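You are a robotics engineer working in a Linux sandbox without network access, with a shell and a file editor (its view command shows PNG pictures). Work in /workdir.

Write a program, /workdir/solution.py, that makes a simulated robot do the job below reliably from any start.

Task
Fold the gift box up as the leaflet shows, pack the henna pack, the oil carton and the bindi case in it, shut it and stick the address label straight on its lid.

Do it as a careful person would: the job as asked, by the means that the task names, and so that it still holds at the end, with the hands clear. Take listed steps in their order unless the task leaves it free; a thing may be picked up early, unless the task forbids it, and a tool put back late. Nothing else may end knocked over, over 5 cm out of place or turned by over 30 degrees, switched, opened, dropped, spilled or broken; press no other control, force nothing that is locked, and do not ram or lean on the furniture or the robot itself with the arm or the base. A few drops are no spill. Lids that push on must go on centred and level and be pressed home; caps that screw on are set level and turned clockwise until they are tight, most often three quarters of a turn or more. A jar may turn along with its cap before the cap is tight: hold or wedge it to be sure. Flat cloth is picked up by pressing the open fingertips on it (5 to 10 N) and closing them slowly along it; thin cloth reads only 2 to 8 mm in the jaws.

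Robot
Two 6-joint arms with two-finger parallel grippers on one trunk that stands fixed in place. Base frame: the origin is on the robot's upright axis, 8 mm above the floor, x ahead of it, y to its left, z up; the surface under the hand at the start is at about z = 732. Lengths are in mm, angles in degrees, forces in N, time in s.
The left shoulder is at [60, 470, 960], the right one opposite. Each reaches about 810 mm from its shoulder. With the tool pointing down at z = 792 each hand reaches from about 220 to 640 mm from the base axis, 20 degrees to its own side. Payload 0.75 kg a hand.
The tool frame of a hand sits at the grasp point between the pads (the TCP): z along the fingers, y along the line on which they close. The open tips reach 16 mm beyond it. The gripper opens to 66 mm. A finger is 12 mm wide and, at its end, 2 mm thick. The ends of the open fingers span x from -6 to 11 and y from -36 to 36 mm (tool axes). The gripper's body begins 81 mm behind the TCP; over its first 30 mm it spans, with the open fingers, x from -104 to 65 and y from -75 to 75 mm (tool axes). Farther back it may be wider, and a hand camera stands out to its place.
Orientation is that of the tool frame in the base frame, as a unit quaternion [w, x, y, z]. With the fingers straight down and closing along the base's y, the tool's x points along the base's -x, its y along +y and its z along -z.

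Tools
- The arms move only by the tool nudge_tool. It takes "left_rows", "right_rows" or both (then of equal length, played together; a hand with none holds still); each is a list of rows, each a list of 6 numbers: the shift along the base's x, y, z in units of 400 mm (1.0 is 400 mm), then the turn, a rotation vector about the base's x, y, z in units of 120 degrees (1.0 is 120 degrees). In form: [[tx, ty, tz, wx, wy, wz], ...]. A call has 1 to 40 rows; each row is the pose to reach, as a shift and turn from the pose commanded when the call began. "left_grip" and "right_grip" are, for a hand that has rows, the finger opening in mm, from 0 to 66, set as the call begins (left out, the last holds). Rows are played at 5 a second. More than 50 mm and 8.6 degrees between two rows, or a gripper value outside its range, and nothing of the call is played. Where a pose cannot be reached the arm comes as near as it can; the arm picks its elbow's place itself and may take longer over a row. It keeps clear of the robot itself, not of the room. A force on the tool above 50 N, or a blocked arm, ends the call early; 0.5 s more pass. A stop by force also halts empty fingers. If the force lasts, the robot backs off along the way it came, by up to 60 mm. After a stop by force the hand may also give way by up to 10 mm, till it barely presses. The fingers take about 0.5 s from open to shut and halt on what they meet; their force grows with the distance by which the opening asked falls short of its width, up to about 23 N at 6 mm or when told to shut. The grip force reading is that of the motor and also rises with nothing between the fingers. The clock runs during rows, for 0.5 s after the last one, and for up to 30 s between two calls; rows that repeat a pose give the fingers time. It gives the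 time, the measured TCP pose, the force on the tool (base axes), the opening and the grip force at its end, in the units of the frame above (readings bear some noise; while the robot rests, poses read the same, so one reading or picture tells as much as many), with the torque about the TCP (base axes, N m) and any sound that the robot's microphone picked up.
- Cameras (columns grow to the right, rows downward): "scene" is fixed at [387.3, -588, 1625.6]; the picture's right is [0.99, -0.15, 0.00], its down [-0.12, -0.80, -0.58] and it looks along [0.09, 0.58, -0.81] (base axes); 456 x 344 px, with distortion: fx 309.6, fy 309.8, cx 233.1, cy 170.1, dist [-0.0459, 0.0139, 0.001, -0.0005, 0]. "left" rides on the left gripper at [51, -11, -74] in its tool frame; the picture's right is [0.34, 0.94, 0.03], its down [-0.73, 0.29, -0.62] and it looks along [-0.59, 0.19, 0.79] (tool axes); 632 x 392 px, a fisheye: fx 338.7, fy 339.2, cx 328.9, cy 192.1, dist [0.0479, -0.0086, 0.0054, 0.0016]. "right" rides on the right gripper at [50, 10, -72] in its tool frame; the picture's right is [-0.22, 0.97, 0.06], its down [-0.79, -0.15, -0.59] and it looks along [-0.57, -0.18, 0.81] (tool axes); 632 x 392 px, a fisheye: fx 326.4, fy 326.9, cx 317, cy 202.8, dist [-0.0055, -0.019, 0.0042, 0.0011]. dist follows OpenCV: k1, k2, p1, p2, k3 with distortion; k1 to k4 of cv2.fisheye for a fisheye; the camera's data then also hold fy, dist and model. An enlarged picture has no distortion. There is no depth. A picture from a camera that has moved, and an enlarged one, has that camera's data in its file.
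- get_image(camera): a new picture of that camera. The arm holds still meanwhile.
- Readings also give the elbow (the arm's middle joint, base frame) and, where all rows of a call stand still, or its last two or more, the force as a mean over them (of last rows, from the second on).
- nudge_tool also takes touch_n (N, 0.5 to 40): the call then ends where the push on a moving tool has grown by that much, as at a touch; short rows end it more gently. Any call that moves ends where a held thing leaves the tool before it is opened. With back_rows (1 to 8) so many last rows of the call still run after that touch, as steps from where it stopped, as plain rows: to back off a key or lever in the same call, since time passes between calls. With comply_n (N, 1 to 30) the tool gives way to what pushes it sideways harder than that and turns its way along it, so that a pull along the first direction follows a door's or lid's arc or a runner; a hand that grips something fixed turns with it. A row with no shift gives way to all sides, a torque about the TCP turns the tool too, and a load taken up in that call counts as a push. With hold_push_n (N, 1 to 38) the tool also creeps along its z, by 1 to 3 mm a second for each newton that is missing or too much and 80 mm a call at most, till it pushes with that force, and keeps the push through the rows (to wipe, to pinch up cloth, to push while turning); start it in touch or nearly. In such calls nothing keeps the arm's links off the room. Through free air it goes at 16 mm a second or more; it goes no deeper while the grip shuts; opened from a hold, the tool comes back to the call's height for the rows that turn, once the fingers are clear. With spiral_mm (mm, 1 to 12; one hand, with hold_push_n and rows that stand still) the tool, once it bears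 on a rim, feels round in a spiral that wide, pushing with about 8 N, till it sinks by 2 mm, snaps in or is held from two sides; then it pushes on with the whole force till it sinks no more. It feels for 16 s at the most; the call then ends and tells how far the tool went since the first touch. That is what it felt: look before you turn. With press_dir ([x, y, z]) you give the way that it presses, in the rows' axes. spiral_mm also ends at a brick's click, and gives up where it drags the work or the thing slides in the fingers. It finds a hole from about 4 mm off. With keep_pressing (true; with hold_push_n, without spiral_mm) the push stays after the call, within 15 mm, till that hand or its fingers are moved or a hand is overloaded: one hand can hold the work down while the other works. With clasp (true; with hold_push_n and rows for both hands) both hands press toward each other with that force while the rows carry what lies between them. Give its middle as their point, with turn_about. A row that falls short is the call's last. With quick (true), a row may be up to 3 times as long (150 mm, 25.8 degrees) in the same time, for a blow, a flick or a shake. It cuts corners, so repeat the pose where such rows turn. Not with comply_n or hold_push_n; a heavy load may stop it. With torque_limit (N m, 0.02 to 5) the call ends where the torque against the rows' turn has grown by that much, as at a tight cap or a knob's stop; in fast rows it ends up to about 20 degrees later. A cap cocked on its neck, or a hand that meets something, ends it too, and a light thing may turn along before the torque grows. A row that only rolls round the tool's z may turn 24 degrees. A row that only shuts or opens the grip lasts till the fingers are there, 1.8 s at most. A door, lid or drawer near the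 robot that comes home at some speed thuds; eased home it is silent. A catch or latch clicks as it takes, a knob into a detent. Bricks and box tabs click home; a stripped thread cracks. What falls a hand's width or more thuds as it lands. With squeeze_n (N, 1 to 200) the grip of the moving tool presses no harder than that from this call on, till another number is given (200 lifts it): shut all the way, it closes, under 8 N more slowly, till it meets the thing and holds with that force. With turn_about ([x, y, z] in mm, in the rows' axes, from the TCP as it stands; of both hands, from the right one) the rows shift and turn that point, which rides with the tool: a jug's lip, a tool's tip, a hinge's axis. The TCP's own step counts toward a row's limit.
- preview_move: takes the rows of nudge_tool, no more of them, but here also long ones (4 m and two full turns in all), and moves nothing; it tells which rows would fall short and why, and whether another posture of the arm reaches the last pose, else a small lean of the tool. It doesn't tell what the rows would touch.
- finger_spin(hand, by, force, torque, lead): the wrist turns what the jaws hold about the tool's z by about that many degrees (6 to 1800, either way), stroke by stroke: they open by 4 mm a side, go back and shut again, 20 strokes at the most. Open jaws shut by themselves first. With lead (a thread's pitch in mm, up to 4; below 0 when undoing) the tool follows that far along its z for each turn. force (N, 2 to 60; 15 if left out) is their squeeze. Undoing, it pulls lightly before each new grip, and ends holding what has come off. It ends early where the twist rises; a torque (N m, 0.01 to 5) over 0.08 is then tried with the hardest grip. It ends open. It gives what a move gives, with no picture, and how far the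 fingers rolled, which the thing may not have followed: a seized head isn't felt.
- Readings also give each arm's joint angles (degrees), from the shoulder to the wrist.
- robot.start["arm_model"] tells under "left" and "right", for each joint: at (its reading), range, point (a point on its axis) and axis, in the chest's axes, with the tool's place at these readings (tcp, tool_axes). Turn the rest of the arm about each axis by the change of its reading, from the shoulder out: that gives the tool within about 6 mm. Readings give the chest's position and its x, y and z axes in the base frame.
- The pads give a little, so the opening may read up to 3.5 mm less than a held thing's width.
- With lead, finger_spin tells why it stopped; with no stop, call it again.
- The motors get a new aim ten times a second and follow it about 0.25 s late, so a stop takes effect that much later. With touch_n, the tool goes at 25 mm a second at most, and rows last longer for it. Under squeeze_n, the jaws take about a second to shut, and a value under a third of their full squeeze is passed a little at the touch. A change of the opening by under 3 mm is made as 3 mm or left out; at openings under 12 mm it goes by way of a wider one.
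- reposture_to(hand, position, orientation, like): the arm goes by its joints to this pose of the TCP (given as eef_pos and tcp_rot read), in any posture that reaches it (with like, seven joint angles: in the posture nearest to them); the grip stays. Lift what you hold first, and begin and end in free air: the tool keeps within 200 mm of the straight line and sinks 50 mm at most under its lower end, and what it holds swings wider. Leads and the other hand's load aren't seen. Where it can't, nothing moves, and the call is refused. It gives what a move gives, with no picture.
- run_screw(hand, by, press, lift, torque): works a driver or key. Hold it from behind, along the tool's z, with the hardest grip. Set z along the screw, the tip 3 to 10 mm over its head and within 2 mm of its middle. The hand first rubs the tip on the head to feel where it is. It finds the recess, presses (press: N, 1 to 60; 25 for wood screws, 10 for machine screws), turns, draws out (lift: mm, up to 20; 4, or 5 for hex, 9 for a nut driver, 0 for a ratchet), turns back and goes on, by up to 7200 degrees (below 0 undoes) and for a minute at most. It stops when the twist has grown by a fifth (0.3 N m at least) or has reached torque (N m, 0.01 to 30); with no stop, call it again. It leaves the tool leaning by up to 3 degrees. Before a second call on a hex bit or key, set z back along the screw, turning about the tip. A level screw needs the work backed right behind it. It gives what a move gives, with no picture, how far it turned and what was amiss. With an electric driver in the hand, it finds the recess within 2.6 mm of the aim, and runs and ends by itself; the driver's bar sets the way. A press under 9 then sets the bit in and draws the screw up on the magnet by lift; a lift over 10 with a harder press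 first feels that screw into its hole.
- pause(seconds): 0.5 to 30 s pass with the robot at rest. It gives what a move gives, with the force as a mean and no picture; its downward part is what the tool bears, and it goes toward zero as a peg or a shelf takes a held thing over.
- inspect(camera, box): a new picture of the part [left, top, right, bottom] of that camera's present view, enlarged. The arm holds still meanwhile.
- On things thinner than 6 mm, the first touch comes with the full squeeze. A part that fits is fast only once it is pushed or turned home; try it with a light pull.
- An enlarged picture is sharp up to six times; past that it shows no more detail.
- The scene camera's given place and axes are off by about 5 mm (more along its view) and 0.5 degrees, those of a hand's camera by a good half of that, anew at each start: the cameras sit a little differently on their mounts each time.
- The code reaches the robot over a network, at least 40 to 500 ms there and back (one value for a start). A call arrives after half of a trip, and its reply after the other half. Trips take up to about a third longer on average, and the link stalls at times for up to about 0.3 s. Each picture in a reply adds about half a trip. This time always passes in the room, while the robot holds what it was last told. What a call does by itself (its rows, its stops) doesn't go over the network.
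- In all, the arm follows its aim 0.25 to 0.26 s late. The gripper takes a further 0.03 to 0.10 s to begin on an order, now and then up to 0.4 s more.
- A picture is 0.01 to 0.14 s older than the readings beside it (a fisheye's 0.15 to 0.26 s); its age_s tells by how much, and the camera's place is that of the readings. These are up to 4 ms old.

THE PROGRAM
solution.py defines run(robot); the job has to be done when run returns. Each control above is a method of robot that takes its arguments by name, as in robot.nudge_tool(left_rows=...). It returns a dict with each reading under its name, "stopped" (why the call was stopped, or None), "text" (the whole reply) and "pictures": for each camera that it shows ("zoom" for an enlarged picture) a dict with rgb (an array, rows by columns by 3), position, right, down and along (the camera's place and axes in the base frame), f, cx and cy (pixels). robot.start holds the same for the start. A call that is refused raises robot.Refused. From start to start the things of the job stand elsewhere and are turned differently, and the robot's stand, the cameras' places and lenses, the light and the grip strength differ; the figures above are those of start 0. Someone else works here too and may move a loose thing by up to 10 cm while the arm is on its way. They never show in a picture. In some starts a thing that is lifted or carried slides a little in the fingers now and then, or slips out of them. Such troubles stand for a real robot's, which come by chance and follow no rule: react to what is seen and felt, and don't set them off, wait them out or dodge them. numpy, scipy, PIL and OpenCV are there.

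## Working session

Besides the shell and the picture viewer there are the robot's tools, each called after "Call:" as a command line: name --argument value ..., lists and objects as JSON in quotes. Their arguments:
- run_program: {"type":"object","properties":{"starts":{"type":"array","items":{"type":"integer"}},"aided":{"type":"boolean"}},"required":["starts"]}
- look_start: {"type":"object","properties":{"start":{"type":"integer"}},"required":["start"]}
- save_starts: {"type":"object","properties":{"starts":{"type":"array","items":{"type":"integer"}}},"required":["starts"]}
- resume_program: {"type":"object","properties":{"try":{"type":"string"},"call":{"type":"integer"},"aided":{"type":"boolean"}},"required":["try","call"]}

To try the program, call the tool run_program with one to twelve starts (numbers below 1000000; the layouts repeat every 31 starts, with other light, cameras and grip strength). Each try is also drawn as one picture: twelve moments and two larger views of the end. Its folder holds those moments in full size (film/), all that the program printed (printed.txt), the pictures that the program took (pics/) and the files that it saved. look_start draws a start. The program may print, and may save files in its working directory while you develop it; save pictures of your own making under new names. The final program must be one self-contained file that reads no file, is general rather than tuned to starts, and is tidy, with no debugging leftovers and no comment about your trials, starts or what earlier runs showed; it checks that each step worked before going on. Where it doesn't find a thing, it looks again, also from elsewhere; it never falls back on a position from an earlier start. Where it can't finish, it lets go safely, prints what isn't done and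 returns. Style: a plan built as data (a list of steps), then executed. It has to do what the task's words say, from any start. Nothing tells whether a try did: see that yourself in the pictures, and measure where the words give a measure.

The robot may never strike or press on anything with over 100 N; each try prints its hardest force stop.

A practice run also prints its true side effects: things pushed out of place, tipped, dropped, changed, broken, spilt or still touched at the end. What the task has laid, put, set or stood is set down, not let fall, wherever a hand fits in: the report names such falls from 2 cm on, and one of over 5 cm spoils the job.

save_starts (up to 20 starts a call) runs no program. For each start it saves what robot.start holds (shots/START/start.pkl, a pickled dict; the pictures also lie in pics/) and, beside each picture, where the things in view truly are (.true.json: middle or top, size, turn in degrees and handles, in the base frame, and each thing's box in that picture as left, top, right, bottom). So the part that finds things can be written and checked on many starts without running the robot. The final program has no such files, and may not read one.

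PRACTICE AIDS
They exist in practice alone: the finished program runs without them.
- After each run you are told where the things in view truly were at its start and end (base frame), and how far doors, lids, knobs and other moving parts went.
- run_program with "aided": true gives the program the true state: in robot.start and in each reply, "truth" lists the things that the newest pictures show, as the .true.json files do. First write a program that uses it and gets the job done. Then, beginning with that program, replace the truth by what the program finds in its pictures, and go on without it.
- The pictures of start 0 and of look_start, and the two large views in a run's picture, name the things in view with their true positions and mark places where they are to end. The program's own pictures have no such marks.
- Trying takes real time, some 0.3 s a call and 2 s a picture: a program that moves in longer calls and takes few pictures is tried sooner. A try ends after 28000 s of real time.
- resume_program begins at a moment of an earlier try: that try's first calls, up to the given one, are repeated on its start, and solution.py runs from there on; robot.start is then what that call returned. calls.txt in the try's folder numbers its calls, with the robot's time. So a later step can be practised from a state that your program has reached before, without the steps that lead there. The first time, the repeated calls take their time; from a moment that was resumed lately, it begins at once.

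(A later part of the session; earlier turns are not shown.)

```bash
cd /workdir && ls && wc -l src/* solution.py
```

```text
D
L
R
S
V
build.py
dev
mont.py
pics
runs
shots
show.py
solution.py
src
start0
   166 src/10_geometry.py
   226 src/20_motion.py
   190 src/30_vision.py
    40 src/35_model.py
   105 src/37_track.py
   103 src/38_things.py
    90 src/40_calibrate.py
    17 src/45_needs.py
   146 src/50_job.py
    99 src/52_look.py
    94 src/54_place.py
   277 src/56_fold.py
   213 src/60_pack.py
    92 src/65_label.py
    90 src/70_plan.py
  1934 solution.py
  3882 total
```

```bash
cd /workdir && cat src/60_pack*
```

```text
    # ------------------------------------------------------------ packing

    def way_in(self, slot, along, width=30):
        """Waypoints that bring a gift to its slot, tilted so that the hand clears the walls and the open lid."""
        x, y, roll, tilt, slide = slot
        r = attitude(tilt, 0, roll) @ ry(along) if roll == -90 else attitude(8, tilt, roll)
        low = vec(x, y, CARD + 4 + GRASP_HEIGHT + width / 2 * abs(sin(tilt)))
        descent = (70, slide), (35, slide), (12, 0), (0, 0), (0, slide)
        return ([at(point, attitude(15, 0, roll) @ ry(along * (roll == -90))) for point in ((-30, 185, 100), (-25, 60, 100))]
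                + [at(low - distance * r[:, 2] + (shift, 0, 0), r) for distance, shift in descent])

    def best_grasp(self, gift, slot):
        """The most upright fingertip pose that takes a gift by its long sides, and its lean along the gift."""
        arm, obstacles, found = self.arms["left"], self.obstacles(), []
        leans = [along for along in ((0, -8, 8, -16, 16) if slot[2] == -90 else (8, 0, 16))
                 if all(arm.reaches(self.placed("left", waypoint)[:2]) for waypoint in self.way_in(slot, along))]
        for turn, along, across in itertools.product((0, 180), leans, (0, -6, 6, -12, 12, -18, 18)):
            rotation = gift.pose[1] @ rz(turn) @ rx(across) @ ry(along) @ DOWN
            position = gift.pose[0] + (GRASP_HEIGHT - gift.size[2] / 2 + abs(sin(across)) * gift.size[1] / 2) * UP
            way = [(position + z * UP, rotation) for z in (0, 40, 80)]
            if all(arm.reaches(pose, 2) for pose in way):
                cramped = max(0, 10 - min(clearance(pose, obstacles) for pose in way))
                twisted = abs(arm.joints_for(way[0])[5] + 60)
                found.append((abs(along - leans[0]) + 2 * abs(across) + 3 * cramped + twisted / 40, way[0], along))
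        if not found:
            raise Failed(f"the {gift.name} is out of reach")
        return min(found, key=lambda entry: entry[0])[1:]

    def approach(self, name, slot):
        """Bring the open fingers over a gift; if it is no longer under them, find it anew."""
        gift = self.find(name)
        for _ in range(3):
            if self.in_box(name):
                raise Failed(f"the {name} lies in the box already")
            (position, rotation), along = self.best_grasp(gift, slot)
            self.travel("left", (position, rotation), 90)
            self.rig.move({"left": [(position + 40 * UP, rotation)]}, 120, dwell=1)
            seen, (share,) = fit_block([self.rig.look("left")], gift, (3, 3, 0.01, 0.01, 0.01, 3, 0.01, 0.01, 0.01))
            log('  hover', seen.pose[0] - gift.pose[0], share)  # DEV
            if share > 0.3 and np.linalg.norm(seen.pose[0] - gift.pose[0]) < 5:
                break
            before, gift = gift, self.find(name)
            if np.linalg.norm(before.pose[0] - gift.pose[0]) < 4:
                self.travel("left", (position, rotation), 90)
                break
        return gift, (position, rotation), along

    def in_box(self, name):
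        return name in self.things and np.all(np.abs(apply(invert(self.box), self.things[name].pose[0])[:2]) < (52, 88))

    def holds(self, gift):
        return gift.size[1] - 7 < self.arms["left"].width < gift.size[1] + 13

    def check_hold(self, gift):
        if not self.holds(gift):
            del self.things[gift.name]
            raise Failed(f"the {gift.name} slipped out of the fingers")

    def watch_box(self):
        """Set the right hand's camera on the box; gives a test of whether the box is still where it was."""
        self.move("right", [at((-15, 270, 150), attitude(10, 28, -90))], 150, grip=66, dwell=1)
        view = self.rig.look("right")
        state = refine_box([view], self.box, self.angles, [])
        edges = Edges(view, *state)
        shown = edges.evidence(*state) > 0

        def unmoved():
            edges.view = self.rig.look("right")
            log('  watch %.0f of %d' % (edges.evidence(*state)[shown].sum(), shown.sum()))  # DEV
            return edges.evidence(*state)[shown].sum() >= 0

        return unmoved

    def pack(self, name, slot):
        box_unmoved = self.watch_box()
        gift, (position, rotation), along = self.approach(name, slot)
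        above = position + 80 * UP, rotation
        self.rig.move({"left": [(position + 30 * UP, rotation)]}, 100, {"left": min(66, gift.size[1] + 21)}, 1)
        self.rig.move({"left": [(position, rotation)]}, 50, dwell=1)
        self.rig.move({"left": [(position, rotation)]}, grips={"left": 0}, dwell=6, squeeze_n=GENTLE_GRIP)
        if not self.holds(gift):
            raise Failed(f"the fingers missed the {name}")
        try:
            self.rig.move({"left": [above]})
            self.check_hold(gift)
            self.put(gift, slot, along, box_unmoved)
        except Failed:
            if self.holds(gift) and name in self.things:
                self.travel("left", above, 90, load=gift.size[0])
                self.rig.move({"left": [above, (position + 2 * UP, rotation)]}, 60)
            raise

    def put(self, gift, slot, along, box_unmoved):
        arm = self.arms["left"]
        width = arm.width + 1
        way = self.way_in(slot, along, width)
        self.travel("left", self.placed("left", way[0]), 90, load=gift.size[0])
        if not box_unmoved():
            raise Failed("the box has moved")
        for path, speed in ((way[:1], 100), (way[1:4], 100), (way[4:], 40)):
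            self.move("left", path, speed, dwell=1)
            self.check_hold(gift)
            if np.linalg.norm(arm.tip[0] - arm.goal[0]) > 12:
                self.move("left", way[3::-1], 60)
                raise Failed(f"something is in the {gift.name}'s way")
        self.rig.grip("left", np.hypot(width, gift.size[2]) + 2.5, squeeze_n=200)
        del self.things[gift.name]
        self.move("left", way[3:4], 40)
        self.move("left", way[2::-1], 140)

    def packed(self, name):
        """Whether a gift's colour shows in the box."""
        views, size = self.survey({}), USUAL_SIZES[name]
        inside = apply(self.box, list(itertools.product(range(-46, 47, 2), range(-76, 77, 2), (CARD + size[2],))))
        card = apply(self.box, list(itertools.product((50,), range(-60, 61, 10), range(40, 111, 10))))
        areas = [4 * np.nansum(sample(tinted(view, name, card), view.project(inside))) for view in views]
        log('  packed', name, vec(*areas) / size[0] / size[1])  # DEV
        return self.in_box(name) or max(areas) > 0.18 * size[0] * size[1]

    # ------------------------------------------------------------ shutting

    def lid_crease(self, point, flat, lid=None):
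        pose = panel_poses(self.angles if lid is None else dict(self.angles, lid=lid))["lid"]
        return Hinge(apply(pose, vec(*point, CARD / 2)), pose[1] @ vec(*flat, 0), pose[1] @ UP), pose[1] @ ry(90)

    def twist(self, starts, hinge, r, radius, angle):
        """Take a free panel, which stands at its start angle, in each hand; then bend them over in turn."""
        def spot(a, back=0.0):
            return at(hinge.behind(a, radius, 0), matrix_of(a * np.cross(hinge.flat, hinge.square)) @ r, (2, 0, back - 6))

        for hand, start in starts.items():
            self.move(hand, [spot(start, 50)], 140, grip=40)
            self.move(hand, [spot(start)], 80)
            self.rig.grip(hand, 0)
        held = {}
        for hand, start in starts.items():
            angles = [a for a in sweep(start, angle, 5) if self.can_follow(hand, [spot(a)])]
            held[hand] = angles[-1]
            self.move(hand, [spot(a) for a in angles], 60)
            self.wait(11)
            self.move(hand, [spot(a) for a in angles[::-1] if a > 0.41 * held[hand]], 80)
        for hand, angle in held.items():
            self.move(hand, [spot(KEPT_SHARE * angle)], 80)
            self.rig.grip(hand, 20)
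            self.move(hand, [spot(KEPT_SHARE * angle, 50), spot(0, 50)], 100)

    def bend_wings(self):
        hinge, lid = self.lid_crease((174, 77), (0, 1))
        self.move(HANDS, [at((20, 150, 180), attitude(0, 21, -90))], 150)
        self.twist({hand: self.angles[hand + " wing"] for hand in HANDS}, hinge, lid @ attitude(0, 21, -90), 32, 126)
        self.move(HANDS, [at((30, 160, 170), attitude(0, 25, -90))], 150)

    def crease_wing(self, hand):
        """Fold a wing on with one fingertip, and close the other finger on the lid's back."""
        def spot(a, width, back=0.0):
            return at(hinge.behind(a, 29), lid @ attitude(0, 68, -90), (-5, -width / 2, back))

        (hinge, lid), first = self.lid_crease((168, 77), (0, 1)), self.angles[hand + " wing"]
        self.pin_wall(OTHER[hand])
        self.move(hand, [at((30, 160, 170), attitude(0, 25, -90)), spot(first, 36, 32)], 140, grip=36)
        self.move(hand, [spot(first, 36, 8)] + [spot(a, 36) for a in sweep(first, 115)], 50)
        for a, width in ((127, 26), (140, 21.5), (152, 16.5)):
            self.move(hand, [spot(a, width)], 50, grip=width)
        self.wait(10)
        position, r, _ = spot(a, width)
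        self.move(hand, [at(position + (-6, 8, 0), r)], 50, grip=50)
        self.move(hand, [at(position + (-10, 60, 15), r)], 80)

    def bend_flap(self):
        hand, (hinge, lid) = self.near, self.lid_crease((202.6, 63), (1, 0))
        self.pin_wall(OTHER[hand])
        self.move(hand, [at((0, 160, 190), attitude(0, 45, 20))], 150)
        self.twist({hand: self.angles["flap"]}, hinge, lid @ attitude(0, 66, 90), 27, 100)
        self.move(hand, [at((0, 160, 190), attitude(0, 45, 20))], 150)

    def shut_lid(self):
        """Swing the lid down with one fingertip on its back and one bending the flap just enough to pass the front wall.

        The flap keeps its spring, which holds the lid shut.
        """
        def astride(lid, flap, force, width=29, back=0.0):
            hinge, axes = self.lid_crease((202.6, 35), (1, 0), lid)
            return at(hinge.behind(flap, 27), axes @ attitude(-8 - lid / 4.5, 14, -90), (2, -width / 2, back), -force * hinge.flat)

        def on_top(lid, force, above=0.0):
            hinge, _ = self.lid_crease((181, 35), (1, 0), lid)
            return at(hinge.behind(0, 0) + above * UP, attitude(4, 6, -90), (2, 18, 0), -force * UP)

        hand, lid, flap = self.near, self.angles["lid"], self.angles["flap"]
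        if lid > 60:
            raise Failed("something in the box keeps the lid from closing")
        self.pin_wall(OTHER[hand])
        self.move(hand, [at((20, 130, 215), attitude(0, 25, -90)), astride(lid, flap, 0, 34, 32)], 140, grip=34)
        self.move(hand, [astride(lid, flap, 0, 34, 8)] + [astride(lid, a, (a - flap) / 12, 34) for a in sweep(flap, 100)], 50)
        self.move(hand, [astride(lid, 100, 4)], grip=29)
        self.move(hand, [astride(a, np.interp(a, (30, 55), (100, 112)), 5) for a in sweep(lid, 72, 5)], 60)
        self.move(hand, [astride(72, 100, 0)], 40)
        self.move(hand, [on_top(75, 2)], 80, grip=36)
        self.move(hand, [on_top(a, 3) for a in sweep(80, 90, 5)] + [on_top(90, 9)], 40)
        self.pressed_home = self.arms[hand].tip[0][2] - self.arms[hand].goal[0][2] < 3.5
        self.wait(15)
        self.move(hand, [on_top(90, 0), on_top(90, 0, 60)], 40)

    def is_shut(self):
        """Whether the lid was felt to go all the way down and is seen to stay there."""
        pressed_home, self.pressed_home = self.pressed_home, False
        if pressed_home:
            self.angles.update({"flap": 88, "left wing": 89, "right wing": 89})
            if self.stands({"lid": 91}, 15):
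                return True
        self.survey({"lid": 50, "flap": 70})
        return False
```

```bash
cd /workdir && cat src/70_plan.py src/52_look.py src/50_job.py src/45_needs.py
```

```text
# ---------------------------------------------------------------- the plan

Step = collections.namedtuple("Step", "title action check tries needs", defaults=(3, None))


def make_plan(job):
    def find(name):
        return Step(f"find the {name}", lambda: job.find(name), lambda: name in job.things, 2)

    def place(title, needs):
        return Step(f"make room to {title}", lambda: job.make_room(needs), lambda: not job.better_place(needs), 8)

    def fold(title, action, angle, slack, *panels, needs=None):
        return Step(title, action, lambda: job.stands(dict.fromkeys(panels, angle), slack), 5, needs)

    def ears(side):
        return fold(f"fold in the {side} ears", lambda: job.fold_ears(side), 96, 16, f"{side} back ear", f"{side} front ear")

    def wing(side):
        return fold(f"crease the lid's {side} wing", lambda: job.crease_wing(side), 92, 14, f"{side} wing", needs=FOR_SHUTTING)

    def pack(name, *slot):
        return Step(f"pack the {name}", lambda: job.pack(name, slot), lambda: job.packed(name), 5, FOR_PACKING)

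    return [
        Step("find the flat box", job.calibrate, lambda: job.box is not None),
        find(BOARD),
        find(LABEL),
        place("fold", FOR_FOLDING),
        fold("raise the front wall", job.raise_front, 42, 25, "front"),
        fold("crease the front wall", job.crease_front, 84, 16, "front"),
        fold("raise the back wall", job.raise_back, 62, 22, "back"),
        fold("crease the back wall", job.crease_back, 84, 16, "back"),
        ears("left"),
        ears("right"),
        fold("square the front and back walls", job.square_walls, 86, 12, "front", "back"),
        fold("raise the right side wall", lambda: job.raise_side("right"), 48, 20, "right outer"),
        Step("roll in the right side wall", job.roll_right_side, lambda: job.side_locked("right")),
        place("fold the left side wall", FOR_LEFT_WALL),
        fold("raise the left side wall", lambda: job.raise_side("left"), 48, 20, "left outer"),
        Step("roll in the left side wall", job.roll_left_side, lambda: job.side_locked("left")),
        fold("press the side walls home", lambda: job.pin_wall(HANDS), 90, 13, "left outer", "right outer"),
        place("pack", FOR_PACKING),
        pack(HENNA, 30, 0, -90, 28, 0),
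        pack(OIL, -9, -34, -90, 11, 6),
        pack(BINDI, -19, 38, -180, -7, 12),
        place("shut the lid", FOR_SHUTTING),
        fold("bend the lid's wings", job.bend_wings, 76, 15, "left wing", "right wing", needs=FOR_SHUTTING),
        wing("left"),
        wing("right"),
        fold("bend the tuck flap", job.bend_flap, 60, 16, "flap", needs=FOR_SHUTTING),
        Step("shut the lid", job.shut_lid, job.is_shut, 2),
        Step("peel the label off its feeder", job.peel_label, job.holds_label),
        Step("stick the label on the lid", job.stick_label, job.label_sits, 1),
    ]


def carry_out(job, step):
    for _ in range(step.tries):
        try:
            if step.needs and job.better_place(step.needs):
                job.make_room(step.needs)
            step.action()
        except Failed as trouble:
            print(f"Trouble at '{step.title}': {trouble}.")
            log('TROUBLE', traceback.format_exc())  # DEV
            job.draw_back()
        if step.check():
            return
        log('CHECK FAILED', step.title)  # DEV
    raise Failed("its check failed")


def run(robot):
    job = Job(Rig(robot))
    plan = make_plan(job)
    try:
        while plan:
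            carry_out(job, plan[0])
            plan.pop(0)
        print("The box is folded, packed, shut and labelled.")
    except (Failed, robot.Refused) as trouble:
        print(f"Could not {plan[0].title}: {trouble}. Not done: {'; '.join(step.title for step in plan)}.")
        with contextlib.suppress(Failed, robot.Refused):
            job.draw_back()
    if job.box:
        with contextlib.suppress(Failed, robot.Refused):
            job.rest(HANDS)

    # ------------------------------------------------------------ looking

    def calibrate(self):
        """Learn both arms' errors and the table's height from pictures of the flat blank."""
        rig = self.rig
        blank = find_blank(rig)
        rig.move({hand: [rest_pose(hand)] for hand in HANDS}, 160)
        shots = {hand: survey_blank(rig, hand, blank) for hand in HANDS}
        if min(map(len, shots.values())) < 7:
            raise Failed("too few pictures show the flat box")
        blank, misses = solve_calibration(rig, shots, blank)
        log("calibration", [len(s) for s in shots.values()], misses.round(1), blank[0], yaw_of(blank))  # DEV
        if np.sum(misses > 1.8) > 3:
            raise Failed("the pictures of the flat box disagree")
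        for arm in self.arms.values():
            arm.learn_servo()
        self.box = self.first_place = blank

    def look_round(self, hand, target, distance):
        """Pictures of a place, each from as new a direction as the arm allows."""
        arm, obstacles, choices, rays = self.arms[hand], self.obstacles(), [], [vec(0, 0, 1)]
        bearing = atan2(*(target - shoulder(hand))[1::-1])
        for lean, tilt, roll in itertools.product(range(-30, 50, 15), range(-30, 31, 15), (-110, -70, -30, 10, 50, 90)):
            tip = viewpoint(self.rig, hand, target, rz(bearing) @ ry(lean) @ rx(tilt) @ rz(roll * SIDE[hand]) @ DOWN, distance)
            q, ray = arm.joints_for(tip), unit(target - compose(tip, self.rig.mounts[hand])[0])
            if (ray[2] < -0.72 and tip[0][2] > self.box[0][2] + 105 and abs(q[3]) < 80
                    and arm.reaches(tip, 9) and clearance(tip, obstacles) > 30):
                choices.append((tip, q, ray))
        while choices:
            merits = [min(45, *(acos(ray @ other) for other in rays)) - 0.3 * acos(-ray[2]) - 0.06 * np.abs(q - arm.q).sum()
                      for _, q, ray in choices]
            tip, _, ray = choices.pop(int(np.argmax(merits)))
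            rays.append(ray)
            self.travel(hand, tip, 105, grip=66)
            self.rig.move({hand: [tip]})
            yield self.rig.look(hand)

    def overview(self, hand, y):
        """Two pictures of the table on a hand's own side."""
        self.rest(hand)
        views = []
        for x, lean in ((250, 22), (380, 8)):
            self.rig.move({hand: [(vec(x, y * SIDE[hand], 1030), rz(-20 * SIDE[hand]) @ ry(lean) @ DOWN)]}, 160, {hand: 66}, 1)
            views.append(self.rig.look(hand))
        return views

    def likely_places(self, hand, name):
        """Where a thing was last seen, where a gift shows on the board, then where pictures from above suggest it."""
        if name in self.things:
            yield self.things.pop(name).pose[0]
        size, bottom = USUAL_SIZES[name], self.box[0][2] + {BOARD: 0, LABEL: FEEDER_HEIGHT}.get(name, USUAL_SIZES[BOARD][2])
        if name not in (BOARD, LABEL):
            board = self.things[BOARD].pose[0]
            yield search_block(itertools.islice(self.look_round(hand, board, 270), 3), name, size, bottom, board, 120).pose[0]
        for y in (340, 220, 430):
            yield search_block(self.overview(hand, y), name, size, bottom, (430, (y - 40) * SIDE[hand]), 280).pose[0]

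    def find(self, name):
        hand = "right" if name == LABEL else "left"
        for place in self.likely_places(hand, name):
            views, score = [], 0
            for view in itertools.islice(self.look_round(hand, place, 300 if name == BOARD else 210), 3):
                views.append(view)
                if len(views) > 1:
                    score, block = match_block(views, name, self.box[0][2], place)
                if score > (0.6 if name == BOARD else 0.85):
                    break
            if score > 0.55:
                self.things[name] = block
                return block
        raise Failed(f"the {name} is nowhere to be seen")

    def survey(self, expected):
        """Learn the box's place and its panels' angles from both sides and from the front; gives the pictures."""
        ranges = {name: (0, 92 if name == "lid" else 110) if name in expected else (angle - 10, angle + 10)
                  for name, angle in self.angles.items()
                  if name in expected or (name in ("front", "back", "lid") and self.angles["back"] > 30)}
        angles = dict(self.angles, **expected)
        for hand in sorted(HANDS, key=lambda hand: -self.where(hand)[2]):
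            self.stand_by(hand)
        self.rig.move({hand: [arm.goal] for hand, arm in self.arms.items()}, grips=dict.fromkeys(HANDS, 66), dwell=1)
        views = [self.rig.look(hand) for hand in HANDS]
        for hand in (self.near, OTHER[self.near]):
            self.hover(hand, (-60, 45, 150), attitude(18, 5, -25), dwell=1)
            views.append(self.rig.look(hand))
            self.stand_by(hand)
            box, seen = track_box(views, self.box if len(views) == 3 else search_box(views, self.box, angles), angles, ranges)
            evidence = agreement(views, box, seen)
            log('  survey', len(views), '%.0f of %d' % (evidence.sum(), np.count_nonzero(evidence)))  # DEV
            if evidence.sum() > (0.35 if len(views) == 3 else 0.05) * np.count_nonzero(evidence):
                self.box, self.angles = box, seen
                return views
        raise Failed("the box does not look as it should")

    def stands(self, expected, slack):
        """Whether panels are seen at the angles expected."""
        self.survey(expected)
        return all(abs(self.angles[name] - angle) <= slack for name, angle in expected.items())

# ---------------------------------------------------------------- moves in the box's frame

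MIRROR = {"left": np.eye(3), "right": np.diag([1.0, -1, 1])}
NO_PUSH = (0, 0, 0)
GRASP_HEIGHT = 5.0
GENTLE_GRIP = 3.5
KEPT_SHARE = 0.6  # of the angle at which a crease was held
LID_MIDDLE, LID_HEIGHT = 2.0, 52.5


def attitude(back=0.0, out=0.0, roll=0.0):
    """A left hand that leans toward the box's front and to its own side.

    At roll 0 it closes along y, at roll -90 along x with its camera on the outer side.
    """
    return matrix_of([-out, -back, 0]) @ rz(roll) @ DOWN


def at(point, rotation, finger=(0, 0, 0), push=NO_PUSH):
    """The waypoint that puts a spot on the fingertips at a point, pushing there."""
    return vec(*point) - rotation @ vec(*finger), rotation, vec(*push)


def nearer_hand(pose):
    return "left" if pose[0][1] > 0 else "right"


def each(hands):
    return (hands,) if hands in HANDS else hands


def sweep(first, last, step=10.0):
    return np.linspace(first, last, int(np.ceil(abs(last - first) / step)) + 1)


class Hinge:
    """A crease through a point; its panel points one way when flat and another when folded square."""

    def __init__(self, point, flat, square=(0, 0, 1)):
        self.point, self.flat, self.square = vec(*point), vec(*flat), vec(*square)

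    def along(self, angle):
        return self.flat * cos(angle) + self.square * sin(angle)

    def onward(self, angle):
        return self.along(angle + 90)

    def behind(self, angle, radius, depth=CARD / 2):
        return self.point + radius * self.along(angle) - depth * self.onward(angle)


class Job:
    """The robot at work. Waypoints are written for the left hand and mirrored for the right one."""

    def __init__(self, rig):
        self.rig, self.arms = rig, rig.arms
        self.box = self.first_place = None
        self.angles = dict.fromkeys(PANELS, 0.0)
        self.things = {}
        self.clicked = set()
        self.slides, self.stroke_length, self.firmness, self.feeder_leeway = 0, np.inf, 1.0, 38.0
        self.clings = self.pressed_home = False

    @property
    def near(self):
        return nearer_hand(self.box)

    def placed(self, hand, waypoint, frame=None):
        m, frame, (position, rotation, push) = MIRROR[hand], frame or self.box, waypoint
        return *compose(frame, (m @ position, m @ rotation @ m)), frame[1] @ m @ push

    def move(self, hands, path, speed=100.0, grip=None, dwell=0, frame=None, **options):
        """Follow waypoints. A hand that holds the box down braces it against the other hand's push."""
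        paths = {hand: [self.placed(hand, waypoint, frame) for waypoint in path] for hand in each(hands)}
        grips = None if grip is None else dict.fromkeys(paths, grip)
        for hand, arm in self.arms.items():
            if hand not in paths and arm.push[2] < -20:
                paths[hand] = [(*arm.goal, vec(*-0.7 * push[:2], arm.push[2])) for _, _, push in paths[OTHER[hand]]]
        self.rig.move(paths, speed, grips, dwell, **options)

    def unplaced(self, hand, pose, frame=None):
        m, (position, rotation) = MIRROR[hand], compose(invert(frame or self.box), pose)
        return m @ position, m @ rotation @ m

    def where(self, hand, finger=(0, 0, 0)):
        return apply(self.unplaced(hand, self.arms[hand].tip), finger)

    def wait(self, seconds):
        self.rig.robot.pause(seconds=seconds)

    def rise(self, hand, height):
        position, rotation = self.unplaced(hand, self.arms[hand].goal)
        if position[2] < height:
            self.move(hand, [at(position, rotation), at((*position[:2], height), rotation)], 120)

    def hover(self, hand, point, rotation, dwell=0):
        """Go to a pose in free air, shifted clear of the robot's body if need be."""
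        while clearance(self.placed(hand, at(point, rotation))[:2], BODY) < 5:
            point = point + vec(5, 0, 3)
        self.move(hand, [at(point, rotation)], 150, dwell=dwell)

    def stand_by(self, hand, roll=-90):
        self.rise(hand, 75)
        self.hover(hand, (-15, 175, 125), attitude(10, 20, roll))
        self.arms[hand].trim()

    def is_free(self, hand, tip):
        return self.arms[hand].reaches(tip, 4) and clearance(tip, BODY) > 13

    def can_follow(self, hand, path, frame=None):
        return all(self.is_free(hand, self.placed(hand, waypoint, frame)[:2]) for waypoint in path)

    def obstacles(self):
        """Points on the robot's body and on the box."""
        poses = panel_poses(self.angles).values()
        return np.vstack([BODY] + [apply(compose(self.box, pose), points[::2]) for pose, (points, _) in zip(poses, Edges.RIMS)])

    def travel(self, hand, target, height, grip=None, load=0.0):
        """Go by the joints from above where the hand is to above a pose, over whatever is in the way."""
        arm, top, obstacles = self.arms[hand], self.box[0][2] + height, self.obstacles()
        ends = [arm.joints_for((vec(*position[:2], max(position[2], top)), rotation)) for position, rotation in (arm.goal, target[:2])]
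        path = [arm.tip_at(q) for q in np.linspace(*ends, int(np.abs(ends[1] - ends[0]).max() / 5) + 2)]
        for position, rotation in path:
            position[2] = max(position[2], top)
            while clearance((position, rotation), obstacles, load) < 10:
                position[2] += 10
        for (position, rotation), z in zip(path, ndi.maximum_filter1d([position[2] for position, _ in path], 3)):
            if arm.reaches((vec(*position[:2], z), rotation), 1):
                position[2] = z
        self.rig.move({hand: path}, 160, None if grip is None else {hand: grip})

    def rest(self, hands):
        for hand in each(hands):
            self.travel(hand, rest_pose(hand), 110)

    def draw_back(self):
        """Let go, and take each hand out of the work along its fingers."""
        for hand, arm in self.arms.items():
            position, rotation = arm.tip
            for distance, grips in ((3, None), (4, {hand: min(66, arm.width + 20)}), (45, None)):
                pose = position - distance * rotation[:, 2], rotation
                if arm.reaches(pose):
                    with contextlib.suppress(Failed):
                        self.rig.move({hand: [pose]}, 60, grips, 1, squeeze_n=200)
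            arm.trim()

# ---------------------------------------------------------------- what each stage asks of the box's place

# In the box's frame: the outlines that must clear the gift board and the taller label feeder, the points that must lie
# on the table, and the farthest place of a wrist (of the nearer hand, if none is named). Then the box's x and y ranges.
Needs = collections.namedtuple("Needs", "low high footing hand wrist xs ys")
TABLE_SLANT = 14  # the most by which the table's edge, which the blank clears at first, is taken to run askew
FLOOR = both_halves([(-46, 82), (46, 82)])
AROUND_WALLS = both_halves([(-100, 150), (60, 150)])
AROUND_BLANK = [(-115, -200), (-80, -272), (20, -272), (40, -232), (125, -215), (135, -150), (250, -130),
                (250, 130), (135, 150), (125, 215), (30, 260), (-45, 260), (-115, 200)]
FOR_FOLDING = Needs(OUTLINE, AROUND_BLANK, [(-113, 29), (-113, -29), (-30, -205)], None, (115, 66, 195), (369, 380), (-100, 100))
FOR_LEFT_WALL = Needs([(-46, -82), (46, -82), (46, 195), (0, 215), (-45, 215)], AROUND_WALLS,
                      FLOOR + [(-30, 205)], "right", (-55, 85, 280), (360, 390), (-100, 100))
FOR_PACKING = Needs(both_halves([(-46, 85), (52, 95)]), AROUND_WALLS, FLOOR, "left", (-57, -25, 300), (362, 385), (-60, 40))
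FOR_SHUTTING = Needs(FLOOR, AROUND_WALLS, FLOOR, None, (0, 90, 280), (362, 380), (-45, 45))
```

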